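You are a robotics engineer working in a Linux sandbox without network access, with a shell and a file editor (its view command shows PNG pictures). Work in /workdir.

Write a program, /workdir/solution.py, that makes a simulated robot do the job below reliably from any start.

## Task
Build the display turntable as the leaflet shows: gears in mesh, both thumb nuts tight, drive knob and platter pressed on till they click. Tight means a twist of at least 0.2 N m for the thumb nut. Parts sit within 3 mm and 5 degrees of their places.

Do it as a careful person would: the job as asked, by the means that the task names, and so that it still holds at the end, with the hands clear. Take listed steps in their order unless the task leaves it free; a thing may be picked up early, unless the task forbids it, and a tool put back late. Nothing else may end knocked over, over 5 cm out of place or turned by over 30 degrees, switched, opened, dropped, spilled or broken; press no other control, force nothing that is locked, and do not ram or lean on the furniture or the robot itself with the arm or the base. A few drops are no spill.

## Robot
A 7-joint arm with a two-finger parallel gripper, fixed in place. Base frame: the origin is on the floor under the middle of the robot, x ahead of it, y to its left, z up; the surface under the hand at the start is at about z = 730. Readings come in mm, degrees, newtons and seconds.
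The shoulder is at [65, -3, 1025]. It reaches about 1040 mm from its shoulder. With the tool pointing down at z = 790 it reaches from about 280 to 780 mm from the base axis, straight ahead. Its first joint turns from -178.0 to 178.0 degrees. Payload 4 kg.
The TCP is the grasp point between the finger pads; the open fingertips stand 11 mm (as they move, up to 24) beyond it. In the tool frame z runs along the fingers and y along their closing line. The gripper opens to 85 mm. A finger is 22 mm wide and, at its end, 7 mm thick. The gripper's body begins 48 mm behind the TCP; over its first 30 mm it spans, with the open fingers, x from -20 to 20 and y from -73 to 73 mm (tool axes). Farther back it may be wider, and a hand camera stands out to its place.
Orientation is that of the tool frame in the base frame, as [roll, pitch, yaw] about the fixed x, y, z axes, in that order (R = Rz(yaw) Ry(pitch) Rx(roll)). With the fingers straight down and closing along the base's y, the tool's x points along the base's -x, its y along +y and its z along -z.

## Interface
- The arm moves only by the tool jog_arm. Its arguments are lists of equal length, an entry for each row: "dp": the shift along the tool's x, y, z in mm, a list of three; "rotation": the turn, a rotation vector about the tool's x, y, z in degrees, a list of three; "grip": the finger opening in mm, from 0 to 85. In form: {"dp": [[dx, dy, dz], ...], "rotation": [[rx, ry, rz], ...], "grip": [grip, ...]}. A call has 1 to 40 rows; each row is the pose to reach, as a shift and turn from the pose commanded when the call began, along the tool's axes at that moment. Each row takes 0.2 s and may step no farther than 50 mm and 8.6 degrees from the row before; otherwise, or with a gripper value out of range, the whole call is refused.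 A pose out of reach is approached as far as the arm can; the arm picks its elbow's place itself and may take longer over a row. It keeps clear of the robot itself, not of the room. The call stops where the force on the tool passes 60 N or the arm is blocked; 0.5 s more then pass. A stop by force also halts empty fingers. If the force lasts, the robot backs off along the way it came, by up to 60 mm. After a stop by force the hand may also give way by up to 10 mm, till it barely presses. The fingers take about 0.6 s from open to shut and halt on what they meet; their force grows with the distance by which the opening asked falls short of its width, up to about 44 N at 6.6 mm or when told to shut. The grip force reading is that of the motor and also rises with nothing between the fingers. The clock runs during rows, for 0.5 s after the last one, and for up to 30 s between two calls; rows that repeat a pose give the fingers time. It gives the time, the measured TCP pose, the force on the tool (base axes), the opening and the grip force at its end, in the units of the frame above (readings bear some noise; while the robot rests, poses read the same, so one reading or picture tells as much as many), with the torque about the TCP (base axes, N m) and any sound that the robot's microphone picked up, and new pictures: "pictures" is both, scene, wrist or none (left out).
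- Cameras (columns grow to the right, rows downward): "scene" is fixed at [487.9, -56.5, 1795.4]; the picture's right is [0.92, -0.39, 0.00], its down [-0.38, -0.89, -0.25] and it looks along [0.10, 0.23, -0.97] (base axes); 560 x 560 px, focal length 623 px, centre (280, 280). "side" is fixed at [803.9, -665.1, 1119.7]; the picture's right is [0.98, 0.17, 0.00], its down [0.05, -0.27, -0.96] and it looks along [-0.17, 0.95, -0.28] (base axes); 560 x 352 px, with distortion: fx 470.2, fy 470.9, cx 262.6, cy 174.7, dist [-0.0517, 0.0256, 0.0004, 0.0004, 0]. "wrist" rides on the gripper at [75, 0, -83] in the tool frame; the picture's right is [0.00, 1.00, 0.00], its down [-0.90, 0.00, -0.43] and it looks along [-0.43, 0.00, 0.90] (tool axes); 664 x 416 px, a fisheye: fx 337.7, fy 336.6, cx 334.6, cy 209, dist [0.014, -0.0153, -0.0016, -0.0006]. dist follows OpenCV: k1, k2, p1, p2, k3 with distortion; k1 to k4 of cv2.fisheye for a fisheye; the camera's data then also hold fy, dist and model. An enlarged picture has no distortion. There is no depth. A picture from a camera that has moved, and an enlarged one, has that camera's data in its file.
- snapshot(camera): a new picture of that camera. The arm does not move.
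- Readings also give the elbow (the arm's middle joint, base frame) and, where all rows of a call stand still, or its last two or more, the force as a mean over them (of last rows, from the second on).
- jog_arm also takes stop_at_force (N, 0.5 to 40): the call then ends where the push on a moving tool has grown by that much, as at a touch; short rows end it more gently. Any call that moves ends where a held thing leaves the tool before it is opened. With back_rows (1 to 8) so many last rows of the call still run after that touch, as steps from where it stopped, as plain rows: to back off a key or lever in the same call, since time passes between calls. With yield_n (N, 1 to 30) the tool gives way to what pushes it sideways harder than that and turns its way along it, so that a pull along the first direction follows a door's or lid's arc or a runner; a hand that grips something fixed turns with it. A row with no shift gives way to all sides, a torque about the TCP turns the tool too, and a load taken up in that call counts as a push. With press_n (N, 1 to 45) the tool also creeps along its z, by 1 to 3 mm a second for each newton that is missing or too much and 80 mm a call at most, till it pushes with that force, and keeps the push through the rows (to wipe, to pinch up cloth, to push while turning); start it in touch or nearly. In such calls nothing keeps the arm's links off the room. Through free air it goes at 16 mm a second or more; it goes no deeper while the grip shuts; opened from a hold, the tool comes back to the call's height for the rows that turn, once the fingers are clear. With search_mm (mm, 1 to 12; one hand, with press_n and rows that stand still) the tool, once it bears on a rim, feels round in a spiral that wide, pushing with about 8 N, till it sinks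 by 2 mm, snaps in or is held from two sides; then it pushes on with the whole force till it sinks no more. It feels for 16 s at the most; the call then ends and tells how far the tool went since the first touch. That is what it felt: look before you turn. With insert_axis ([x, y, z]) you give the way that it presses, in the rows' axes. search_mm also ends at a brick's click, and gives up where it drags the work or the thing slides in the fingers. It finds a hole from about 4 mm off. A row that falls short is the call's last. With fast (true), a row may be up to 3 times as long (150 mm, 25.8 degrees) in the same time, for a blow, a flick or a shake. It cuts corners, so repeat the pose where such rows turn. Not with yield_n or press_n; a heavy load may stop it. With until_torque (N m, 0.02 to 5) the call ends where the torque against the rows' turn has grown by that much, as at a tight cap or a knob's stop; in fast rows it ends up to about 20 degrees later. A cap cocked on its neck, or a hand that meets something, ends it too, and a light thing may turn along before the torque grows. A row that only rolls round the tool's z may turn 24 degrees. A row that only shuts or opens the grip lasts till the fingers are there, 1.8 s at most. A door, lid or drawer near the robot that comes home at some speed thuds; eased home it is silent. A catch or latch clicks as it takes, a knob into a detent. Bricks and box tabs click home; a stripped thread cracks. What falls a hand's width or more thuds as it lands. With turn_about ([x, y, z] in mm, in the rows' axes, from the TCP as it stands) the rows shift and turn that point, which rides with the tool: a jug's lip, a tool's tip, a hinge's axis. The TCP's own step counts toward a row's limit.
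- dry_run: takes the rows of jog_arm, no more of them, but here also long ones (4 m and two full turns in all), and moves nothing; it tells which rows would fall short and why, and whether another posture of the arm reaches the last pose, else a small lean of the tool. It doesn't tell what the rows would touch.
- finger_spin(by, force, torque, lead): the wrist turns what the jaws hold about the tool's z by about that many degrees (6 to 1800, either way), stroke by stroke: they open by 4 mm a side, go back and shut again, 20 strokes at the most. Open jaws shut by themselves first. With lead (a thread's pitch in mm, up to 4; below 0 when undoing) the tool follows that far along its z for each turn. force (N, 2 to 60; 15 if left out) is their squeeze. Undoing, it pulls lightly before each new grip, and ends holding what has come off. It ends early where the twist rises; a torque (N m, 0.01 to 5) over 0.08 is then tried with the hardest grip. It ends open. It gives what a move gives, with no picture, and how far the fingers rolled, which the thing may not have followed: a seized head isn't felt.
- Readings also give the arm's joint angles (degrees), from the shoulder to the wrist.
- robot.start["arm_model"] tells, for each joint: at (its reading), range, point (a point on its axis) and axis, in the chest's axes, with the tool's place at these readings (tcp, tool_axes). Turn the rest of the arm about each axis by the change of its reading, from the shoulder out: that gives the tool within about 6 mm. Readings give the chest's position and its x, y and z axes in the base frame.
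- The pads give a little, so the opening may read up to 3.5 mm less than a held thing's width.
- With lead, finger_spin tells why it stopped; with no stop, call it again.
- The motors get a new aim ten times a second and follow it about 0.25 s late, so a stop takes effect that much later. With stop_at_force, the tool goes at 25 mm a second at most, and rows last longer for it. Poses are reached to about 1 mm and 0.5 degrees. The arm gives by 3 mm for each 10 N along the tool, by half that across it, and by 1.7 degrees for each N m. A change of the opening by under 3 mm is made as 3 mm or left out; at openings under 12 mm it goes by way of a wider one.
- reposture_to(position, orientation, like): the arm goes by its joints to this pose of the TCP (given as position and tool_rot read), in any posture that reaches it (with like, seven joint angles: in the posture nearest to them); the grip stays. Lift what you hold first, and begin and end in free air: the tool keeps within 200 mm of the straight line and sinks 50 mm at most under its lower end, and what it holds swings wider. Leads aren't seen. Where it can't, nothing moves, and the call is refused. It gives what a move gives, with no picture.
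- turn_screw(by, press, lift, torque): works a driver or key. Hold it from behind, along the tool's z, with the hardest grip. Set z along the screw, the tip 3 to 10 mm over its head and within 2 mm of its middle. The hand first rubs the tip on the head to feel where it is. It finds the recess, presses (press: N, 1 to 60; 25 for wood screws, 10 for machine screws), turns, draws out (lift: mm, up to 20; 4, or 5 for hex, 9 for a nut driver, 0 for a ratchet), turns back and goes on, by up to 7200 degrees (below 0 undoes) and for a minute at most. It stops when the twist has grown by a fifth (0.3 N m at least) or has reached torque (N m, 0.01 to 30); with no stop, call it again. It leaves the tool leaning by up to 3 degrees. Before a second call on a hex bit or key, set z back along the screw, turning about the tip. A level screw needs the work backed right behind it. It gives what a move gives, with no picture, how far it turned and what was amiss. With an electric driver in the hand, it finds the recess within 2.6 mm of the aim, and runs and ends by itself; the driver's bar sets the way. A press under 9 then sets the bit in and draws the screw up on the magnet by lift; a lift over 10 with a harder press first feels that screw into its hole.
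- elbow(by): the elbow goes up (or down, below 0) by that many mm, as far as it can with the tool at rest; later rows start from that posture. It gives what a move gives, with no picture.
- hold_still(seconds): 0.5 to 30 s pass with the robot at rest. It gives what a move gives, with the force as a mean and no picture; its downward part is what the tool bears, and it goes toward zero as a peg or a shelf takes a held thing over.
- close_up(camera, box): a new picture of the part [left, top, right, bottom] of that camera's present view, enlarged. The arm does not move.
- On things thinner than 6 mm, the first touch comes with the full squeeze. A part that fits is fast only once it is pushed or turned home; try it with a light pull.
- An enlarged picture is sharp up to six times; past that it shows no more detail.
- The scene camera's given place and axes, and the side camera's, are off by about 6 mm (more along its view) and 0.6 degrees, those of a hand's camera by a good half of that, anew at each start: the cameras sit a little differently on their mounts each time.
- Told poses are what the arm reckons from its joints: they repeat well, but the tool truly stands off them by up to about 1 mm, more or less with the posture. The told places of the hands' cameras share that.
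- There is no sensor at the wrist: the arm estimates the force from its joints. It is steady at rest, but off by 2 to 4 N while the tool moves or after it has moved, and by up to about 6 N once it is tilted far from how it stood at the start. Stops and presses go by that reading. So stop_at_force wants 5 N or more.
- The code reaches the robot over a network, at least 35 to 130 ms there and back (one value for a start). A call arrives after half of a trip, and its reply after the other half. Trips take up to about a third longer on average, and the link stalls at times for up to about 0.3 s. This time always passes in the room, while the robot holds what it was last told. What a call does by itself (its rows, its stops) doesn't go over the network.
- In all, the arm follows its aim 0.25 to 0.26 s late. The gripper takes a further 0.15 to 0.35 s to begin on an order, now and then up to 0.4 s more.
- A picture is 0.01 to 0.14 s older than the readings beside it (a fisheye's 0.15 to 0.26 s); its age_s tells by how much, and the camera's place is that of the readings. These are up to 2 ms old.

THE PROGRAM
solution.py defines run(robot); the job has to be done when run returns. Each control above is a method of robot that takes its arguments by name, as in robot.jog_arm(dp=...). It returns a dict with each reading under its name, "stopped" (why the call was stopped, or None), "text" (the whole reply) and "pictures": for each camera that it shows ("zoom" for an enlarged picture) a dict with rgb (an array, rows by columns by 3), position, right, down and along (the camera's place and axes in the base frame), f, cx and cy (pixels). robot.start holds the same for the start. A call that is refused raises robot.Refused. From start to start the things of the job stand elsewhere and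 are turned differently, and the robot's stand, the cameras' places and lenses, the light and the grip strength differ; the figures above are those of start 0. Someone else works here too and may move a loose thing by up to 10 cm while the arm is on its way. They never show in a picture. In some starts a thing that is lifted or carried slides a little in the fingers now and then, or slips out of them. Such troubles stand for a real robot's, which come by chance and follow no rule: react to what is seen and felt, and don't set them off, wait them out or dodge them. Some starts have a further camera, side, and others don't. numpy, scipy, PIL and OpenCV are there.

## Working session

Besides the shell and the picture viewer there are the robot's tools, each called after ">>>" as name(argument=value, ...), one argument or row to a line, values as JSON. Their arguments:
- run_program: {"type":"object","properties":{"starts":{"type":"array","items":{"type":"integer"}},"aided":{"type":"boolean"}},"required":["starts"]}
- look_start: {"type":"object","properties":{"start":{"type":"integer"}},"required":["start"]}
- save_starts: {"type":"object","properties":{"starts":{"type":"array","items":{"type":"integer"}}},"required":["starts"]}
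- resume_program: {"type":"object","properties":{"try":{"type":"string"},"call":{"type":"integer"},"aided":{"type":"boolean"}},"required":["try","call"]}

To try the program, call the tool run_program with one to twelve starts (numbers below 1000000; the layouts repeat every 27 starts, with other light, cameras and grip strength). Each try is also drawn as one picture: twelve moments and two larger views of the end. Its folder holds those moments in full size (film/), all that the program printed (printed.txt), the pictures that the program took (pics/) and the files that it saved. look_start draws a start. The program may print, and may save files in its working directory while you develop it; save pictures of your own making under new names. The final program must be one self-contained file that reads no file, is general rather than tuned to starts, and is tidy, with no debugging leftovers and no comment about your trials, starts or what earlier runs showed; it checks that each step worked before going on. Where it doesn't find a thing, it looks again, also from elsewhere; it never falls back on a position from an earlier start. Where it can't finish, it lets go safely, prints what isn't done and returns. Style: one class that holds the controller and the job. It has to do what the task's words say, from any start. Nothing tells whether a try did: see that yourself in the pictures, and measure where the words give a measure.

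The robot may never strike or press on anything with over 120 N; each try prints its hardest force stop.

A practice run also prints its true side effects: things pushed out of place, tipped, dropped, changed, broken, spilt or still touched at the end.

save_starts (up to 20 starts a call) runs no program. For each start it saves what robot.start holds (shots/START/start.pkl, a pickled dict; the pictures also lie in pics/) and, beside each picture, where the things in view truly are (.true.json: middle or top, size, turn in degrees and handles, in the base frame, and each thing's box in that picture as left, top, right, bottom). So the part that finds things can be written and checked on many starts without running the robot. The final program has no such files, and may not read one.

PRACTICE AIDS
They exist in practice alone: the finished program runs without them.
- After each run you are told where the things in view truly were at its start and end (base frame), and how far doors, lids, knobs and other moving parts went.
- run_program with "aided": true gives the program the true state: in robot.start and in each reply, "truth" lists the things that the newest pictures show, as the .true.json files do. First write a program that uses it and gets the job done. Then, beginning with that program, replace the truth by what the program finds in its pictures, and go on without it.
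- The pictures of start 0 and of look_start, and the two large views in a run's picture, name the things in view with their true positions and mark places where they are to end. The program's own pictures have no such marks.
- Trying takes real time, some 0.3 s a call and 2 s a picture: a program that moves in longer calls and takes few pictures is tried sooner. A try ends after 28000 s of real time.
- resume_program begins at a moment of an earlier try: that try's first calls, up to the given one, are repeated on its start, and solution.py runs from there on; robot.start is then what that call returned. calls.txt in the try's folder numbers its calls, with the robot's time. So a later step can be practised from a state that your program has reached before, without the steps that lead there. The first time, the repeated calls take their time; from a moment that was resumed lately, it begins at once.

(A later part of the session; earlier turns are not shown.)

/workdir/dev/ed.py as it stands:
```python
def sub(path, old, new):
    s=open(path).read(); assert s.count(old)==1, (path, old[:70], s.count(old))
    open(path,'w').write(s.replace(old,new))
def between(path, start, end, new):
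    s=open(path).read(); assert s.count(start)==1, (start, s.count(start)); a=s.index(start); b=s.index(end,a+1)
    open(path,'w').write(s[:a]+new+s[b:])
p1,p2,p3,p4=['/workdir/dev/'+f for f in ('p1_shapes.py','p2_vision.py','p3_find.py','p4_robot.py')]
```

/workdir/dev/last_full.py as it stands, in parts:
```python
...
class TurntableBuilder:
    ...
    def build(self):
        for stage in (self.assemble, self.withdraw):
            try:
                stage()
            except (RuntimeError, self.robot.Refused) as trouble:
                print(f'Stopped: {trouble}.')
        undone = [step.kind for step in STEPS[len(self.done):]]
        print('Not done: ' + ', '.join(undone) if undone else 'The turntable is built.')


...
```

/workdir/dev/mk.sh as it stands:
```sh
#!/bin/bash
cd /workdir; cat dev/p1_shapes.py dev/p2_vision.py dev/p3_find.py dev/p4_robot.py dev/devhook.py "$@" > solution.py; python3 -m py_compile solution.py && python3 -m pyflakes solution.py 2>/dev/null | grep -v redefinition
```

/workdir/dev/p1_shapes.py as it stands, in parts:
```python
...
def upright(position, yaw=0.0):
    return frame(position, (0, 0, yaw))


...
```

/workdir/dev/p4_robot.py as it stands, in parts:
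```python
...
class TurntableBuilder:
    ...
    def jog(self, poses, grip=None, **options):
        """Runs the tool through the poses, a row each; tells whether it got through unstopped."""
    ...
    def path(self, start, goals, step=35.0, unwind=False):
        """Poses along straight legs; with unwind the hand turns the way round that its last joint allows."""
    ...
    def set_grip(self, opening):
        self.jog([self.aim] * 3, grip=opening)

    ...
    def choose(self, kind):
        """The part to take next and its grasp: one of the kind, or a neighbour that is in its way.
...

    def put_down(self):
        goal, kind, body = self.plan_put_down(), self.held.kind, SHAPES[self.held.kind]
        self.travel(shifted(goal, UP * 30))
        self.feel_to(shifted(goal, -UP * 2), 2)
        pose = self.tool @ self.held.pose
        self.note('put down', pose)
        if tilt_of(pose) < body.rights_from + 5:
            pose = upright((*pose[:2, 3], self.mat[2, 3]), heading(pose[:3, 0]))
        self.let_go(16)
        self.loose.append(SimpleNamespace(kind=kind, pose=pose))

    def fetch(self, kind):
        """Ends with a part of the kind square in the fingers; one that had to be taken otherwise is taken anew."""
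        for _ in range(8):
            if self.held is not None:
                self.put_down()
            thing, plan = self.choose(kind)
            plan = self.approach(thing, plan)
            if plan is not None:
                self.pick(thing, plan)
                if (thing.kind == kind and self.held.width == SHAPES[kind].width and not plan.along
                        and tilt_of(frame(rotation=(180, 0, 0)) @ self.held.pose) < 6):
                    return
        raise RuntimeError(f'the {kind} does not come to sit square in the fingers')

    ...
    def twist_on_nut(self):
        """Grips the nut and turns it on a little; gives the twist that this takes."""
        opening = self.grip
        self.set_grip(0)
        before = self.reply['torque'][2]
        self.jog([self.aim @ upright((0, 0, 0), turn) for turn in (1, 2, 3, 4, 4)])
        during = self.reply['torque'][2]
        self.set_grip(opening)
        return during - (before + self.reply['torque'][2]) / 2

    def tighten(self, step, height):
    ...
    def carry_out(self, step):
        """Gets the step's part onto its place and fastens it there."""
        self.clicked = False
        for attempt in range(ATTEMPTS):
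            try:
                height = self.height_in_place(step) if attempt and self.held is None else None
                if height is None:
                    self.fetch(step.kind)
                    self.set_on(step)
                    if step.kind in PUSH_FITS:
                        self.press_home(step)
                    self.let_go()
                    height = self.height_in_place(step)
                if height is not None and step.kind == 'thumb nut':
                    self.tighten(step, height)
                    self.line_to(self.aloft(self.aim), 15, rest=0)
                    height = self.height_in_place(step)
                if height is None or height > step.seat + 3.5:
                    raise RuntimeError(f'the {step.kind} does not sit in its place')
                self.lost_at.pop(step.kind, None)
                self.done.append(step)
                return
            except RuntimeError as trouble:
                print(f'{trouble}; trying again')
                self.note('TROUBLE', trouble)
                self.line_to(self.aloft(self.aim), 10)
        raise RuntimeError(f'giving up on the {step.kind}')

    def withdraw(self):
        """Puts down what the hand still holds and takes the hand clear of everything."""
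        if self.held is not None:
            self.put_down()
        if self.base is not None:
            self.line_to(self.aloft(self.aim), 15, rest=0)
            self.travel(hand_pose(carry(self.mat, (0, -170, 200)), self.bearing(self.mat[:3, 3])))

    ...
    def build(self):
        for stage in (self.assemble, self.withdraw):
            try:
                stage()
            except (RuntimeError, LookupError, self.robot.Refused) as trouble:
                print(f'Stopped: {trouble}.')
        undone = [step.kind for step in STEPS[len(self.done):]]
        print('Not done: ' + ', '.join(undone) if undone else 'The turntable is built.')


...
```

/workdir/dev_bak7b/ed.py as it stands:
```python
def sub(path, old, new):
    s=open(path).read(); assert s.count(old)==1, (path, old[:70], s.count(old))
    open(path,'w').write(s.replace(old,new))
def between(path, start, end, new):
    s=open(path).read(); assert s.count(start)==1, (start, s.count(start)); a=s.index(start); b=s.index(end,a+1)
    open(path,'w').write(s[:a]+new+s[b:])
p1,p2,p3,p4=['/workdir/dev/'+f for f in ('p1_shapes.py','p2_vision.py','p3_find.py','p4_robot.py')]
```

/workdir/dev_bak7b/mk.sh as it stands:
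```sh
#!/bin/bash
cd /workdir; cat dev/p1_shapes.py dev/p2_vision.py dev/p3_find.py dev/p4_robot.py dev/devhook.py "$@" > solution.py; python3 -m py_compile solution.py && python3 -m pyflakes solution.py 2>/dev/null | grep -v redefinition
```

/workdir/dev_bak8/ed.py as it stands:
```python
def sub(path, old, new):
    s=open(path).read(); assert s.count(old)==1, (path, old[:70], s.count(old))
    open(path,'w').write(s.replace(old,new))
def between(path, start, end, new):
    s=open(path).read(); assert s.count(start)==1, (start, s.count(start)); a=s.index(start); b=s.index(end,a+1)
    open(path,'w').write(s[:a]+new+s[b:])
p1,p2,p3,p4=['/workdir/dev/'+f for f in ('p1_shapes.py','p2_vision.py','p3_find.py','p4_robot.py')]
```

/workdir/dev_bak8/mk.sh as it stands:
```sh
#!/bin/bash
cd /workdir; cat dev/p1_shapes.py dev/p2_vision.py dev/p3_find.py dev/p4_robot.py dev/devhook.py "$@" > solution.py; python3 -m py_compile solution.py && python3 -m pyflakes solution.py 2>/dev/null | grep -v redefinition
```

```bash
cd /workdir; python3 - <<'E'
import sys; sys.path.insert(0,'dev')
from ed import *
sub(p4, """        before = self.reply['torque'][2]
        self.jog([self.aim @ upright((0, 0, 0), turn) for turn in (1, 2, 3, 4, 4)])
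        during = self.reply['torque'][2]
        self.set_grip(opening)
        return during - (before + self.reply['torque'][2]) / 2
""", """        self.jog([self.aim @ upright((0, 0, 0), turn) for turn in (1, 2, 3, 4, 4)])
        loaded = self.reply['torque'][2]
        self.set_grip(opening)
        return loaded - self.reply['torque'][2]
""")
E
cat dev/p2_vision.py
```

```text
# ---------------------------------------------------------------- pictures


def make_view(picture, correction):
    """A picture with its camera; the correction is the error of the camera's told pose."""
    told = np.eye(4)
    told[:3, :3] = Rotation.from_matrix(
        np.column_stack([picture['right'], picture['down'], picture['along']])).as_matrix()
    told[:3, 3] = picture['position']
    return SimpleNamespace(
        told=told, pose=told @ correction, rgb=picture['rgb'],
        smooth=cv2.GaussianBlur(picture['rgb'].astype(np.float32), (0, 0), 0.9),
        focal=np.array([picture['f'], picture.get('fy', picture['f'])]),
        centre=np.array([picture['cx'], picture['cy']]),
        model=picture.get('model'), dist=picture.get('dist'), screens=[])


def project(view, points):
    """Pixel positions of points; what is behind the camera falls far outside the picture."""
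    local = carry(inverse(view.pose), points)
    flat, depth = local[..., :2], local[..., 2:]
    if view.model == 'fisheye':
        radius = np.maximum(norm(flat, axis=-1, keepdims=True), 1e-9)
        angle = np.arctan2(radius, depth)
        flat = flat / radius * angle * np.polyval([*view.dist[::-1], 1], np.minimum(angle, 1.4) ** 2)
    else:
        flat = flat / np.maximum(depth, 1e-3)
        if view.dist is not None:
            square = np.minimum((flat ** 2).sum(-1, keepdims=True), 1.5)
            flat = flat * (1 + view.dist[0] * square + view.dist[1] * square ** 2)
    return np.clip(flat * view.focal + view.centre - 0.5, -3e4, 3e4)


def sample(image, pixels):
    """Values of the image at pixel positions, given as an array of rows by columns by two."""
    return cv2.remap(image, pixels.astype(np.float32), None, cv2.INTER_LINEAR, borderMode=cv2.BORDER_REPLICATE)


def in_sight(view, points, margin=4):
    """Tells for each point whether it is in the picture and behind none of the view's screens."""
    pixels = project(view, points)
    seen = ((pixels > margin) & (pixels < np.array(view.rgb.shape[1::-1]) - margin)).all(axis=-1)
    for body, pose in view.screens:
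        seen[seen] = ~hidden_by(body, pose, points[seen], view.pose[:3, 3])
    return seen


def pixels_per_mm(view, point):
    return view.focal[0] / norm(point - view.pose[:3, 3])


def edges_from(body, eye):
    """Points, tangents and weights along the edges that the body shows to an eye, all in its own frame."""
    pieces = []
    for x, radius, z in body.rings:
        spokes = circle(1, int(np.clip(radius * 5, 20, 56)))
        toward = unit(eye - (x, 0, z))
        if abs(toward[2]) < 0.2:
            spokes = spokes[spokes @ toward > 0.3]
        pieces.append((spokes * radius + (x, 0, z), np.cross(UP, spokes), 1.0))
    lines = list(body.lines)
    for x, radius, z0, z1 in body.walls:
        toward = eye - (x, 0, 0)
        spread = np.degrees(np.arccos(min(1.0, radius / max(norm(toward[:2]), 1e-6))))
        if spread > 45:
            for side in (-1, 1):
                foot = level(heading(toward) + side * spread) * radius + (x, 0, 0)
                lines.append((foot + UP * z0, foot + UP * z1, 1.0))
    for start, end, weight in lines:
        run = np.subtract(end, start)
        count = int(np.clip(norm(run) / 1.5, 5, 24))
        along = (np.arange(count)[:, None] + 1) / (count + 1)
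        pieces.append((start + along * run, np.tile(unit(run), (count, 1)), weight))
    points, tangents = (np.vstack([piece[i] for piece in pieces]) for i in (0, 1))
    weights = np.concatenate([np.full(len(piece[0]), piece[2]) for piece in pieces])
    shown = ~hidden_by(body, np.eye(4), points, eye)
    return points[shown], tangents[shown], weights[shown]


def edge_points(view, body, pose):
    """Points along the body's edges that the view should show.

    Gives for each: its place in the body's frame and in the world, its weight, its pixel, the
    direction across the edge in the picture and in the world, and the pixels per mm that way.
    """
    local, tangent, weight = edges_from(body, carry(inverse(pose), view.pose[:3, 3]))
    world = carry(pose, local)
    keep = in_sight(view, world)
    local, world, tangent = local[keep], world[keep], tangent[keep] @ pose[:3, :3].T
    across = unit(np.cross(world - view.pose[:3, 3], tangent))
    pixel = project(view, world)
    normal = unit(project(view, world + 0.1 * tangent) - pixel)[:, ::-1] * (1, -1)
    scale = ((project(view, world + 0.1 * across) - pixel) * normal).sum(1) / 0.1
    return SimpleNamespace(local=local, world=world, weight=weight[keep], pixel=pixel, across=across,
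                           normal=normal * np.sign(scale)[:, None], scale=np.maximum(np.abs(scale), 1e-3))


def match_edges(view, edges, reach):
    """Looks across each edge point for the picture's edge; adds its offset in mm and its strength to the points."""
    width = max(2.0, reach * float(np.median(edges.scale)))
    steps = np.arange(-np.ceil(width) - 1, np.ceil(width) + 1.01, 0.5)
    line = edges.pixel[:, None] + edges.normal[:, None] * steps[:, None]
    sideways = edges.normal[:, None, ::-1] * (1, -1)
    colours = sum(sample(view.smooth, line + k * sideways) for k in (-1.5, 0, 1.5)) / 3
    slope = norm(colours[:, 2:] - colours[:, :-2], axis=2)
    steps = steps[2:-2]
    left, middle, right = slope[:, :-2], slope[:, 1:-1], slope[:, 2:]
    merit = np.where((middle >= left) & (middle >= right), np.sqrt(middle) * np.exp(-0.8 * (steps / width) ** 2), 0)
    best = np.arange(len(merit)), merit.argmax(axis=1)
    curve = np.minimum(left[best] - 2 * middle[best] + right[best], -1e-6)
    offset = steps[best[1]] + np.clip(0.25 * (left[best] - right[best]) / curve, -0.5, 0.5)
    edges.offset, edges.strength = offset / edges.scale, np.where(merit[best] > 0, middle[best], 0)


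def edge_map(image, blur):
    """The colour structure tensor (xx, xy, yy) of an image."""
    soft = cv2.GaussianBlur(image, (0, 0), blur)
    dx, dy = (cv2.Sobel(soft, cv2.CV_32F, *order) * (blur / 8) for order in ((1, 0), (0, 1)))
    return np.dstack([(dx * dx).sum(2), (dx * dy).sum(2), (dy * dy).sum(2)])


def edge_merit(tensor, nx, ny):
    """Between 0 and 1: how clearly there is an edge across the direction (nx, ny)."""
    across = tensor[..., 0] * nx * nx + 2 * tensor[..., 1] * nx * ny + tensor[..., 2] * ny * ny
    along = tensor[..., 0] + tensor[..., 2] - across
    clear = np.maximum(np.sqrt(np.maximum(across, 0)) - 1.5 * np.sqrt(np.maximum(along, 0)), 0)
    return clear / (clear + 4)


def snap(view, body, poses, span, directions=((1, 0, 0), (0, 1, 0)), step=0.7):
    """The poses, each shifted by up to span along two directions to where its edges show best; the best first."""
    blur = round(max(1.0, 0.6 * step * pixels_per_mm(view, poses[0][:3, 3])), 1)
    maps = vars(view).setdefault('edge_maps', {})
    if blur not in maps:
        maps[blur] = edge_map(view.rgb.astype(np.float32), blur)
    ticks = np.arange(-round(span / step), round(span / step) + 1) * step
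    grid = np.stack(np.meshgrid(ticks, ticks), axis=-1).reshape(-1, 2)
    directions = np.asarray(directions, float)
    rated = []
    for pose in poses:
        edges = edge_points(view, body, pose)
        if len(edges.local) >= 12:
            pixels = project(view, edges.world[None] + (grid @ directions)[:, None])
            merit = (edge_merit(sample(maps[blur], pixels), *edges.normal.T) - 0.2) @ edges.weight
            rated.append((merit.max(), shifted(pose, grid[merit.argmax()] @ directions)))
    return [pose for _, pose in sorted(rated, key=lambda each: -each[0])] or poses


def fit(view, body, pose, slack, reaches=(1.5, 1.0, 0.6, 0.5), more_views=()):
    """Moves the pose till the body's edges lie on those of the picture, or of all the pictures.

    slack: how far the pose may be off along and about its own x, y, z axes (0 holds it fixed).
    Gives the pose, its support (the least share of edge points that meet an edge in a view) and those points.
    """
    slack, views = np.asarray(slack, float), (view, *more_views)
    first, change = pose, np.zeros(6)
    for reach in (*reaches, None):
        shown = [edge_points(each, body, pose) for each in views]
        if min(len(each.local) for each in shown) < 20:
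            return SimpleNamespace(pose=pose, support=0.0, count=0)
        for each, edges in zip(views, shown):
            match_edges(each, edges, reach or reaches[-1])
        edges = SimpleNamespace(**{key: np.concatenate([vars(each)[key] for each in shown]) for key in vars(shown[0])})
        weight = edges.weight * np.clip((edges.strength - 1.5) / 4, 0, 1)
        if reach is None:
            break
        across = edges.across @ pose[:3, :3]
        effect = np.hstack([across, np.radians(np.cross(edges.local, across))]) * slack
        softness = np.maximum(reach / 4, 0.35 / edges.scale)
        step = np.zeros(6)
        for _ in range(6):
            trust = weight / (1 + ((edges.offset - effect @ step) / softness) ** 2) / (2 * softness) ** 2
            step = np.linalg.solve(effect.T @ (effect * trust[:, None]) + np.eye(6),
                                   effect.T @ (trust * edges.offset) - change)
        change += step
        pose = first @ frame((change * slack)[:3], (change * slack)[3:])
    support = min(np.average((np.abs(each.offset) < np.maximum(0.25 * len(views), 0.9 / each.scale))
                             & (each.strength > 2.5), weights=each.weight) for each in shown)
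    return SimpleNamespace(pose=pose, support=float(support), count=len(weight), local=edges.local, weight=weight,
                           across=edges.across, found=edges.world + edges.across * edges.offset[:, None])


def tooth_phase(view, body, pose):
    """The heading of one of the gear's teeth and how clearly the teeth show."""
    spokes = circle(1, 16 * body.teeth)
    points = carry(pose, spokes * (1.25 * body.teeth + 0.3) + UP * 7)
    seen = in_sight(view, points) & ~hidden_by(body, pose, points, view.pose[:3, 3])
    if seen.sum() < 48:
        return 0.0, 0.0
    tint = sample(view.smooth, project(view, points[seen])[None])[0, :, 0]
    wave = (tint - tint.mean()) @ (spokes[seen] @ (1, 1j, 0)) ** body.teeth
    phase = heading(pose[:3, 0]) + np.degrees(np.angle(wave)) / body.teeth
    return phase, float(abs(wave) / seen.sum() / (tint.std() + 1))
```

```bash
cd /workdir; cat dev/p3_find.py
```

```text
def level_grid(pose, half, pitch):
    """Points spaced by pitch, as rows by columns, that reach half (x, y) each way in the pose's plane."""
    x, y = np.meshgrid(*(np.arange(-round(side / pitch), round(side / pitch) + 1) * pitch for side in half))
    return carry(pose, np.dstack([x, y, np.zeros_like(x)]))


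def colour_is(name, rgb):
    """Tells for each pixel whether it may be of that colour, whatever the light."""
    red, green, blue = channels = np.moveaxis(np.asarray(rgb, float) + 5, -1, 0)
    most, least = channels.max(axis=0), channels.min(axis=0)
    greenish = green > 1.15 * red
    return {'mat': (green > 1.22 * red) & (green < 1.38 * blue) & (blue < 1.2 * green),
            'white': (least > 70) & (most < 1.38 * least) & ~greenish,
            'yellow': (red < 1.6 * green) & ((green > 1.3 * blue) | (green > 245)) & ~greenish,
            'red': red > 1.35 * green,
            'blue': (blue > 1.25 * red) & (blue > 1.15 * green),
            'dark': (most < 185) & (most < 1.45 * least) & ~greenish,
            'plate': (most < 200) & (most < 1.5 * least) & (green < 1.22 * red),
            'wood': (red > 1.2 * blue) & (red < 1.6 * green),
            'metal': (red > 0.75 * most) & (red < 1.7 * green)}[name]


def find_mat(view, height):
    """The pose of the cutting mat, or None if too little of it shows."""
    points = level_grid(upright((400, 0, height)), (1000, 1200), 3.0)
    green = colour_is('mat', sample(view.smooth, project(view, points))) & in_sight(view, points)
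    green = cv2.morphologyEx(green.astype(np.uint8), cv2.MORPH_OPEN, np.ones((5, 5), np.uint8))
    _, labels, stats, _ = cv2.connectedComponentsWithStats(green)
    patches = points[(green > 0) & (stats[labels, cv2.CC_STAT_AREA] > 600)]
    if not len(patches):
        return None
    middle, size, yaw = cv2.minAreaRect(patches[:, :2].astype(np.float32))
    if np.abs(np.sort(size)[::-1] - 2 * MAT_HALF).max() > 25:
        return None
    yaw += 90 * (size[0] < size[1])
    return upright((*middle, height), heading(middle) - 90 + wrap(yaw - heading(middle) + 90, 180))


def find_leaflet(view, guess, span):
    """The leaflet's fit within span of the guess."""
    poses = [guess @ upright((0, 0, 0), yaw) for yaw in np.linspace(-1, 1, 9) * span / 12]
    pose = snap(view, LEAFLET_EDGES, poses, span, guess[:3, :2].T, step=span / 30)[0]
    return fit(view, LEAFLET_EDGES, pose, (5, 5, 0, 0, 0, 1), (5, 4, 3))


def fit_base(view, body, guess, span, yaws):
    """The base's fit within span of the guess, turned by any of the yaws; the camera's height may be off."""
    poses = [guess @ upright((0, 0, z), yaw) for z in range(-18, 19, 6) for yaw in yaws]
    pose = snap(view, body, poses, span, step=1.0)[0]
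    return fit(view, body, pose, (5, 5, 10, 0.3, 0.3, 1), (3, 2, 1.5, 1, 0.6, 0.5))


def attitudes_of(body, fallen):
    """The ways the body stands, and lies if it may have fallen over, with its middle over the origin."""
    yaws = np.arange(0, 360, 2.5 if body.lines else 10)
    poses = [upright((0, 0, 0), yaw) @ frame(rotation=(tilt, 0, 0))
             for tilt in ({0, 40, 90, *body.topples} if fallen and body.topples else (0,))
             for yaw in (yaws if body.lines or tilt % 180 else (0,))]
    return [shifted(pose, -middle_of(body, pose) * (1, 1, 0) - UP * lowest(body, pose)) for pose in poses]


def spot(view, body, ground, half, fallen=False):
    """The poses on the ground, within half (x, y) of its origin, where the body's edges and colour show best.

    Gives pairs of merit and pose, the best first.
    """
    pitch, storey = 2.5 if body.lines else 1.0, 2 if fallen else 1
    rim = int(max(body.radius, body.height) / pitch) + 2
    points = level_grid(ground, np.add(half, rim * pitch), pitch)
    blur = 0.5 * pitch * pixels_per_mm(view, ground[:3, 3])
    image = cv2.GaussianBlur(view.rgb.astype(np.float32), (0, 0), max(blur, 0.5))
    places = points[rim:-rim, rim:-rim]
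    rows, columns = places.shape[:2]

    @cache
    def layer(z):
        """The picture laid on the plane at that height: its edges in eight directions, then the body's colour."""
        flat = sample(image, project(view, points + UP * z))
        tensor = edge_map(flat, 1.0)
        return ([edge_merit(tensor, *level(22.5 * k)[:2].astype(np.float32)) for k in range(8)]
                + [colour_is(body.colour, flat).astype(np.float32)])

    def mean_over(marks, maps):
        cells = np.rint(marks / (pitch, pitch, storey)).astype(int) + (rim, rim, 0)
        picks = np.unique(cells // (2, 2, 1), axis=0, return_index=True)[1]
        return sum(layer(storey * z)[k][y:y + rows, x:x + columns]
                   for (x, y, z), k in zip(cells[picks], maps[picks])) / len(picks)

    attitudes, merits = attitudes_of(body, fallen), []
    for attitude in attitudes:
        marks, tangents, _ = edges_from(body, carry(inverse(attitude), UP * 1e4))
        tangents, core = tangents @ attitude[:3, :3].T, core_of(body, attitude)
        across = np.rint(np.angle(tangents @ (1j, -1, 0), deg=True) / 22.5).astype(int) % 8
        merits.append(mean_over(carry(attitude, marks), across)
                      + 0.3 * mean_over(core, np.full(len(core), 8)) - 0.3)
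    best, which = np.max(merits, axis=0), np.argmax(merits, axis=0)
    peaks = (best == cv2.dilate(best, np.ones((15, 15), np.uint8))) & (best > 0.05)
    return [(best[peaks][i], upright(places[peaks][i], heading(ground[:3, 0])) @ attitudes[which[peaks][i]])
            for i in np.argsort(-best[peaks])]


def colour_share(view, body, pose):
    """The share of the body's core that the view shows in its colour."""
    points = core_of(body, pose)
    return (colour_is(body.colour, sample(view.smooth, project(view, points)[None])[0]) & in_sight(view, points)).mean()


def likeness(view, body, seen):
    """Between 0 and 1: how well the fitted part is borne out by its colour, its edges and its teeth."""
    edge_on = unit(view.pose[:3, 3] - seen.pose[:3, 3]) @ seen.pose[:3, 2] < 0.2
    if colour_share(view, body, seen.pose) < (0.5 if body.lines else 0.4) or body.lines and edge_on:
        return 0.0
    if body.teeth and tilt_of(seen.pose) < 45:
        return min(1.0, 0.5 * seen.support + tooth_phase(view, body, seen.pose)[1])
    return seen.support


def best_fit(view, body, poses, span, directions=((1, 0, 0), (0, 1, 0))):
    """The best fit near any of the poses; it tilts or lifts a standing part only if that fits clearly better."""
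    turn = 1 if body.lines else 0
    yaws = np.linspace(-1, 1, 5) * span / 8 if body.lines else (0,)
    free, fits = ((3, 3, 3, 4, 4, turn), (3, 2, 1.5, 1, 0.6, 0.5)), []
    for pose in poses:
        turned = [pose @ upright((0, 0, 0), yaw) for yaw in yaws]
        pose = snap(view, body, turned, span, directions, max(0.5, span / 24))[0]
        fits.append(fit(view, body, pose, *(((3, 3, 0.4, 0, 0, turn),) if tilt_of(pose) < 12 else free)))
    best = max(fits, key=lambda seen: (seen.support - 0.4) * seen.count)
    freer = fit(view, body, best.pose, *free)
    return freer if freer.support > best.support + 0.04 else best


def cap(half_angle, count):
    """Rotation vectors that tip the vertical to directions spread evenly within half_angle of it."""
    tilts = np.degrees(np.arccos(1 - np.arange(count) / count * (1 - np.cos(np.radians(half_angle)))))
    return np.array([level(137.5 * k) * tilt for k, tilt in enumerate(tilts)])


def fit_tumbled(views, body, guess, span):
    """The best fit, in the last two views, of a part that lies anyhow within span of where the guess shows."""
    view, small = views[-1], body.radius < 50
    sight, across = unit(view.pose[:3, 3] - middle_of(body, guess)), view.pose[:3, :2].T
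    sway = 1.0 if small else (0.6, 0.12, 0) if body.lines else 0.2

    def variants(pose, spread, count, lifts):
        middle = middle_of(body, pose)
        return [frame(middle + sight * lift, pose[:3, :3] @ turn) @ shifted(pose, -middle)
                for turn in cap(spread, count) * sway for lift in lifts]

    def fitted(pose):
        for other in views[-2:-1]:
            pose = snap(other, body, variants(pose, 0, 1, range(-40, 41, 2)), 1, step=1.0)[0]
        return fit(view, body, pose, (5, 5, 5, 5, 5, 1 if body.lines else 0), (2, 1.5, 1, 0.6), views[-2:-1])

    def merit(seen):
        return (likeness(view, body, seen) + seen.support - 0.8) * seen.count

    level_pose = upright(middle_of(body, guess) - UP * body.height / 2, heading(guess[:3, 0]))
    fits, unlike = [], []
    for pose in (guess, level_pose):
        fits += map(fitted, snap(view, body, variants(pose, 0, 1, range(-30, 31, 6)), span, across, span / 20)[:6])
    for pose in snap(view, body, variants(level_pose, 180, 140, (-18, 0, 18)), span, across, span / 8):
        if len(unlike) < 8 and all(pose[:3, 2] @ other[:3, 2] < (0.85 if small else 0.99) for other in unlike):
            unlike.append(pose)
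            fits.append(fitted(snap(view, body, variants(pose, 18, 14, (-10, 0, 10)), 4.5, across, 1.1)[0]))
    for rank in (0, 1, 2, 0):
        pose = sorted(fits, key=merit)[-1 - rank].pose
        poses = variants(pose, 14, 10, range(-24, 25, 6)) + [pose @ upright((0, 0, 0), 180)]
        fits += map(fitted, snap(view, body, poses, 2, across, 0.7)[:2])
    return max(fits, key=merit)


def beyond_mat(mat, point):
    """How far the point lies beyond the mat's edges along its x and y; below zero within them."""
    return np.abs(carry(inverse(mat), point)[:2]) - MAT_HALF


def plainness(view, point, mat, base):
    """How plain the view is behind the point: 1 for the open mat, 0.5 for the base and 0 for all else."""
    ray = point - view.pose[:3, 3]
    behind = point + ray * (mat[2, 3] - point[2]) / ray[2]
    if (np.abs(carry(inverse(base), behind)[:2]) < PLATE_HALF).all():
        return 0.5
    return float(beyond_mat(mat, behind).max() < -5 and in_sight(view, behind[None])[0])


def resting_poses(body, pose, mat):
    """The ways a part can rest about there: as it is, on the mat, beside it, or tipped over its edge."""
    if tilt_of(pose) > 25 or pose[2, 3] > mat[2, 3] + 6:
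        return [pose]
    flat = upright((*pose[:2, 3], mat[2, 3]), heading(pose[:3, 0]))
    beyond = beyond_mat(mat, flat[:3, 3])
    if beyond.max() < -12:
        return [flat]
    outward = mat[:3, beyond.argmax()] * np.sign(mat[:3, beyond.argmax()] @ (flat - mat)[:3, 3])
    tilts = np.degrees(np.arctan(MAT_THICKNESS / body.radius / np.array([1.0, 1.35, 1.8])))
    return [flat, shifted(flat, -UP * MAT_THICKNESS)] + [
        frame(flat[:3, 3] - UP * 0.5, np.cross(UP, outward) * tilt) @ upright((0, 0, 0), heading(pose[:3, 0]))
        for tilt in tilts]


def solve_camera(sightings, base):
    """The camera correction and the level base pose that explain all sightings, and the error left."""
    def misses(unknown):
        correction = frame(unknown[:3], unknown[3:6])
        pose = shifted(base @ upright((0, 0, 0), unknown[9]), unknown[6:9])
        errors = []
        for view, seen in sightings:
            moved = view.told @ correction @ inverse(view.pose)
            miss = ((carry(pose, seen.local) - carry(moved, seen.found)) * seen.across).sum(1)
            errors.append(miss * np.sqrt(seen.weight))
        return errors

    prior = 0.3 / np.array([4, 4, 8, 0.4, 0.4, 0.4])
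    unknown = np.zeros(10)
    for softness in (5.0, 0.3):
        unknown = least_squares(lambda u: np.concatenate(misses(u) + [u[:6] * prior]), unknown,
                                loss='soft_l1', f_scale=softness).x
    error = max(np.median(np.abs(miss[seen.weight > 0.5])) for miss, (_, seen) in zip(misses(unknown), sightings))
    return frame(unknown[:3], unknown[3:6]), shifted(base @ upright((0, 0, 0), unknown[9]), unknown[6:9]), error
```

```bash
cd /workdir; python3 - <<'E'
import sys; sys.path.insert(0,'dev')
from ed import *
sub(p4, """    def put_down(self):
        goal,""", """    def put_down(self):
        \"\"\"Sets what the hand holds, if anything, on the mat.\"\"\"
        if self.held is None:
            return
        goal,""")
sub(p4, """            if self.held is not None:
                self.put_down()
            thing, plan = self.choose(kind)""", """            self.put_down()
            thing, plan = self.choose(kind)""")
sub(p4, """        \"\"\"Puts down what the hand still holds and takes the hand clear of everything.\"\"\"
        if self.held is not None:
            self.put_down()
""", """        \"\"\"Takes the hand clear of everything.\"\"\"
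""")
sub(p4, """        for stage in (self.assemble, self.withdraw):
            try:
                stage()
            except (RuntimeError, LookupError, self.robot.Refused) as trouble:""", """        for stage in (self.assemble, self.put_down, self.withdraw):
            try:
                stage()
            except (RuntimeError, LookupError, ValueError, self.robot.Refused) as trouble:""")
sub(p4, """            except RuntimeError as trouble:
                print(f'{trouble}; trying again')""", """            except (RuntimeError, self.robot.Refused) as trouble:
                print(f'{trouble}; trying again')""")
E
dev/mk.sh
```

```text
(no output)
```

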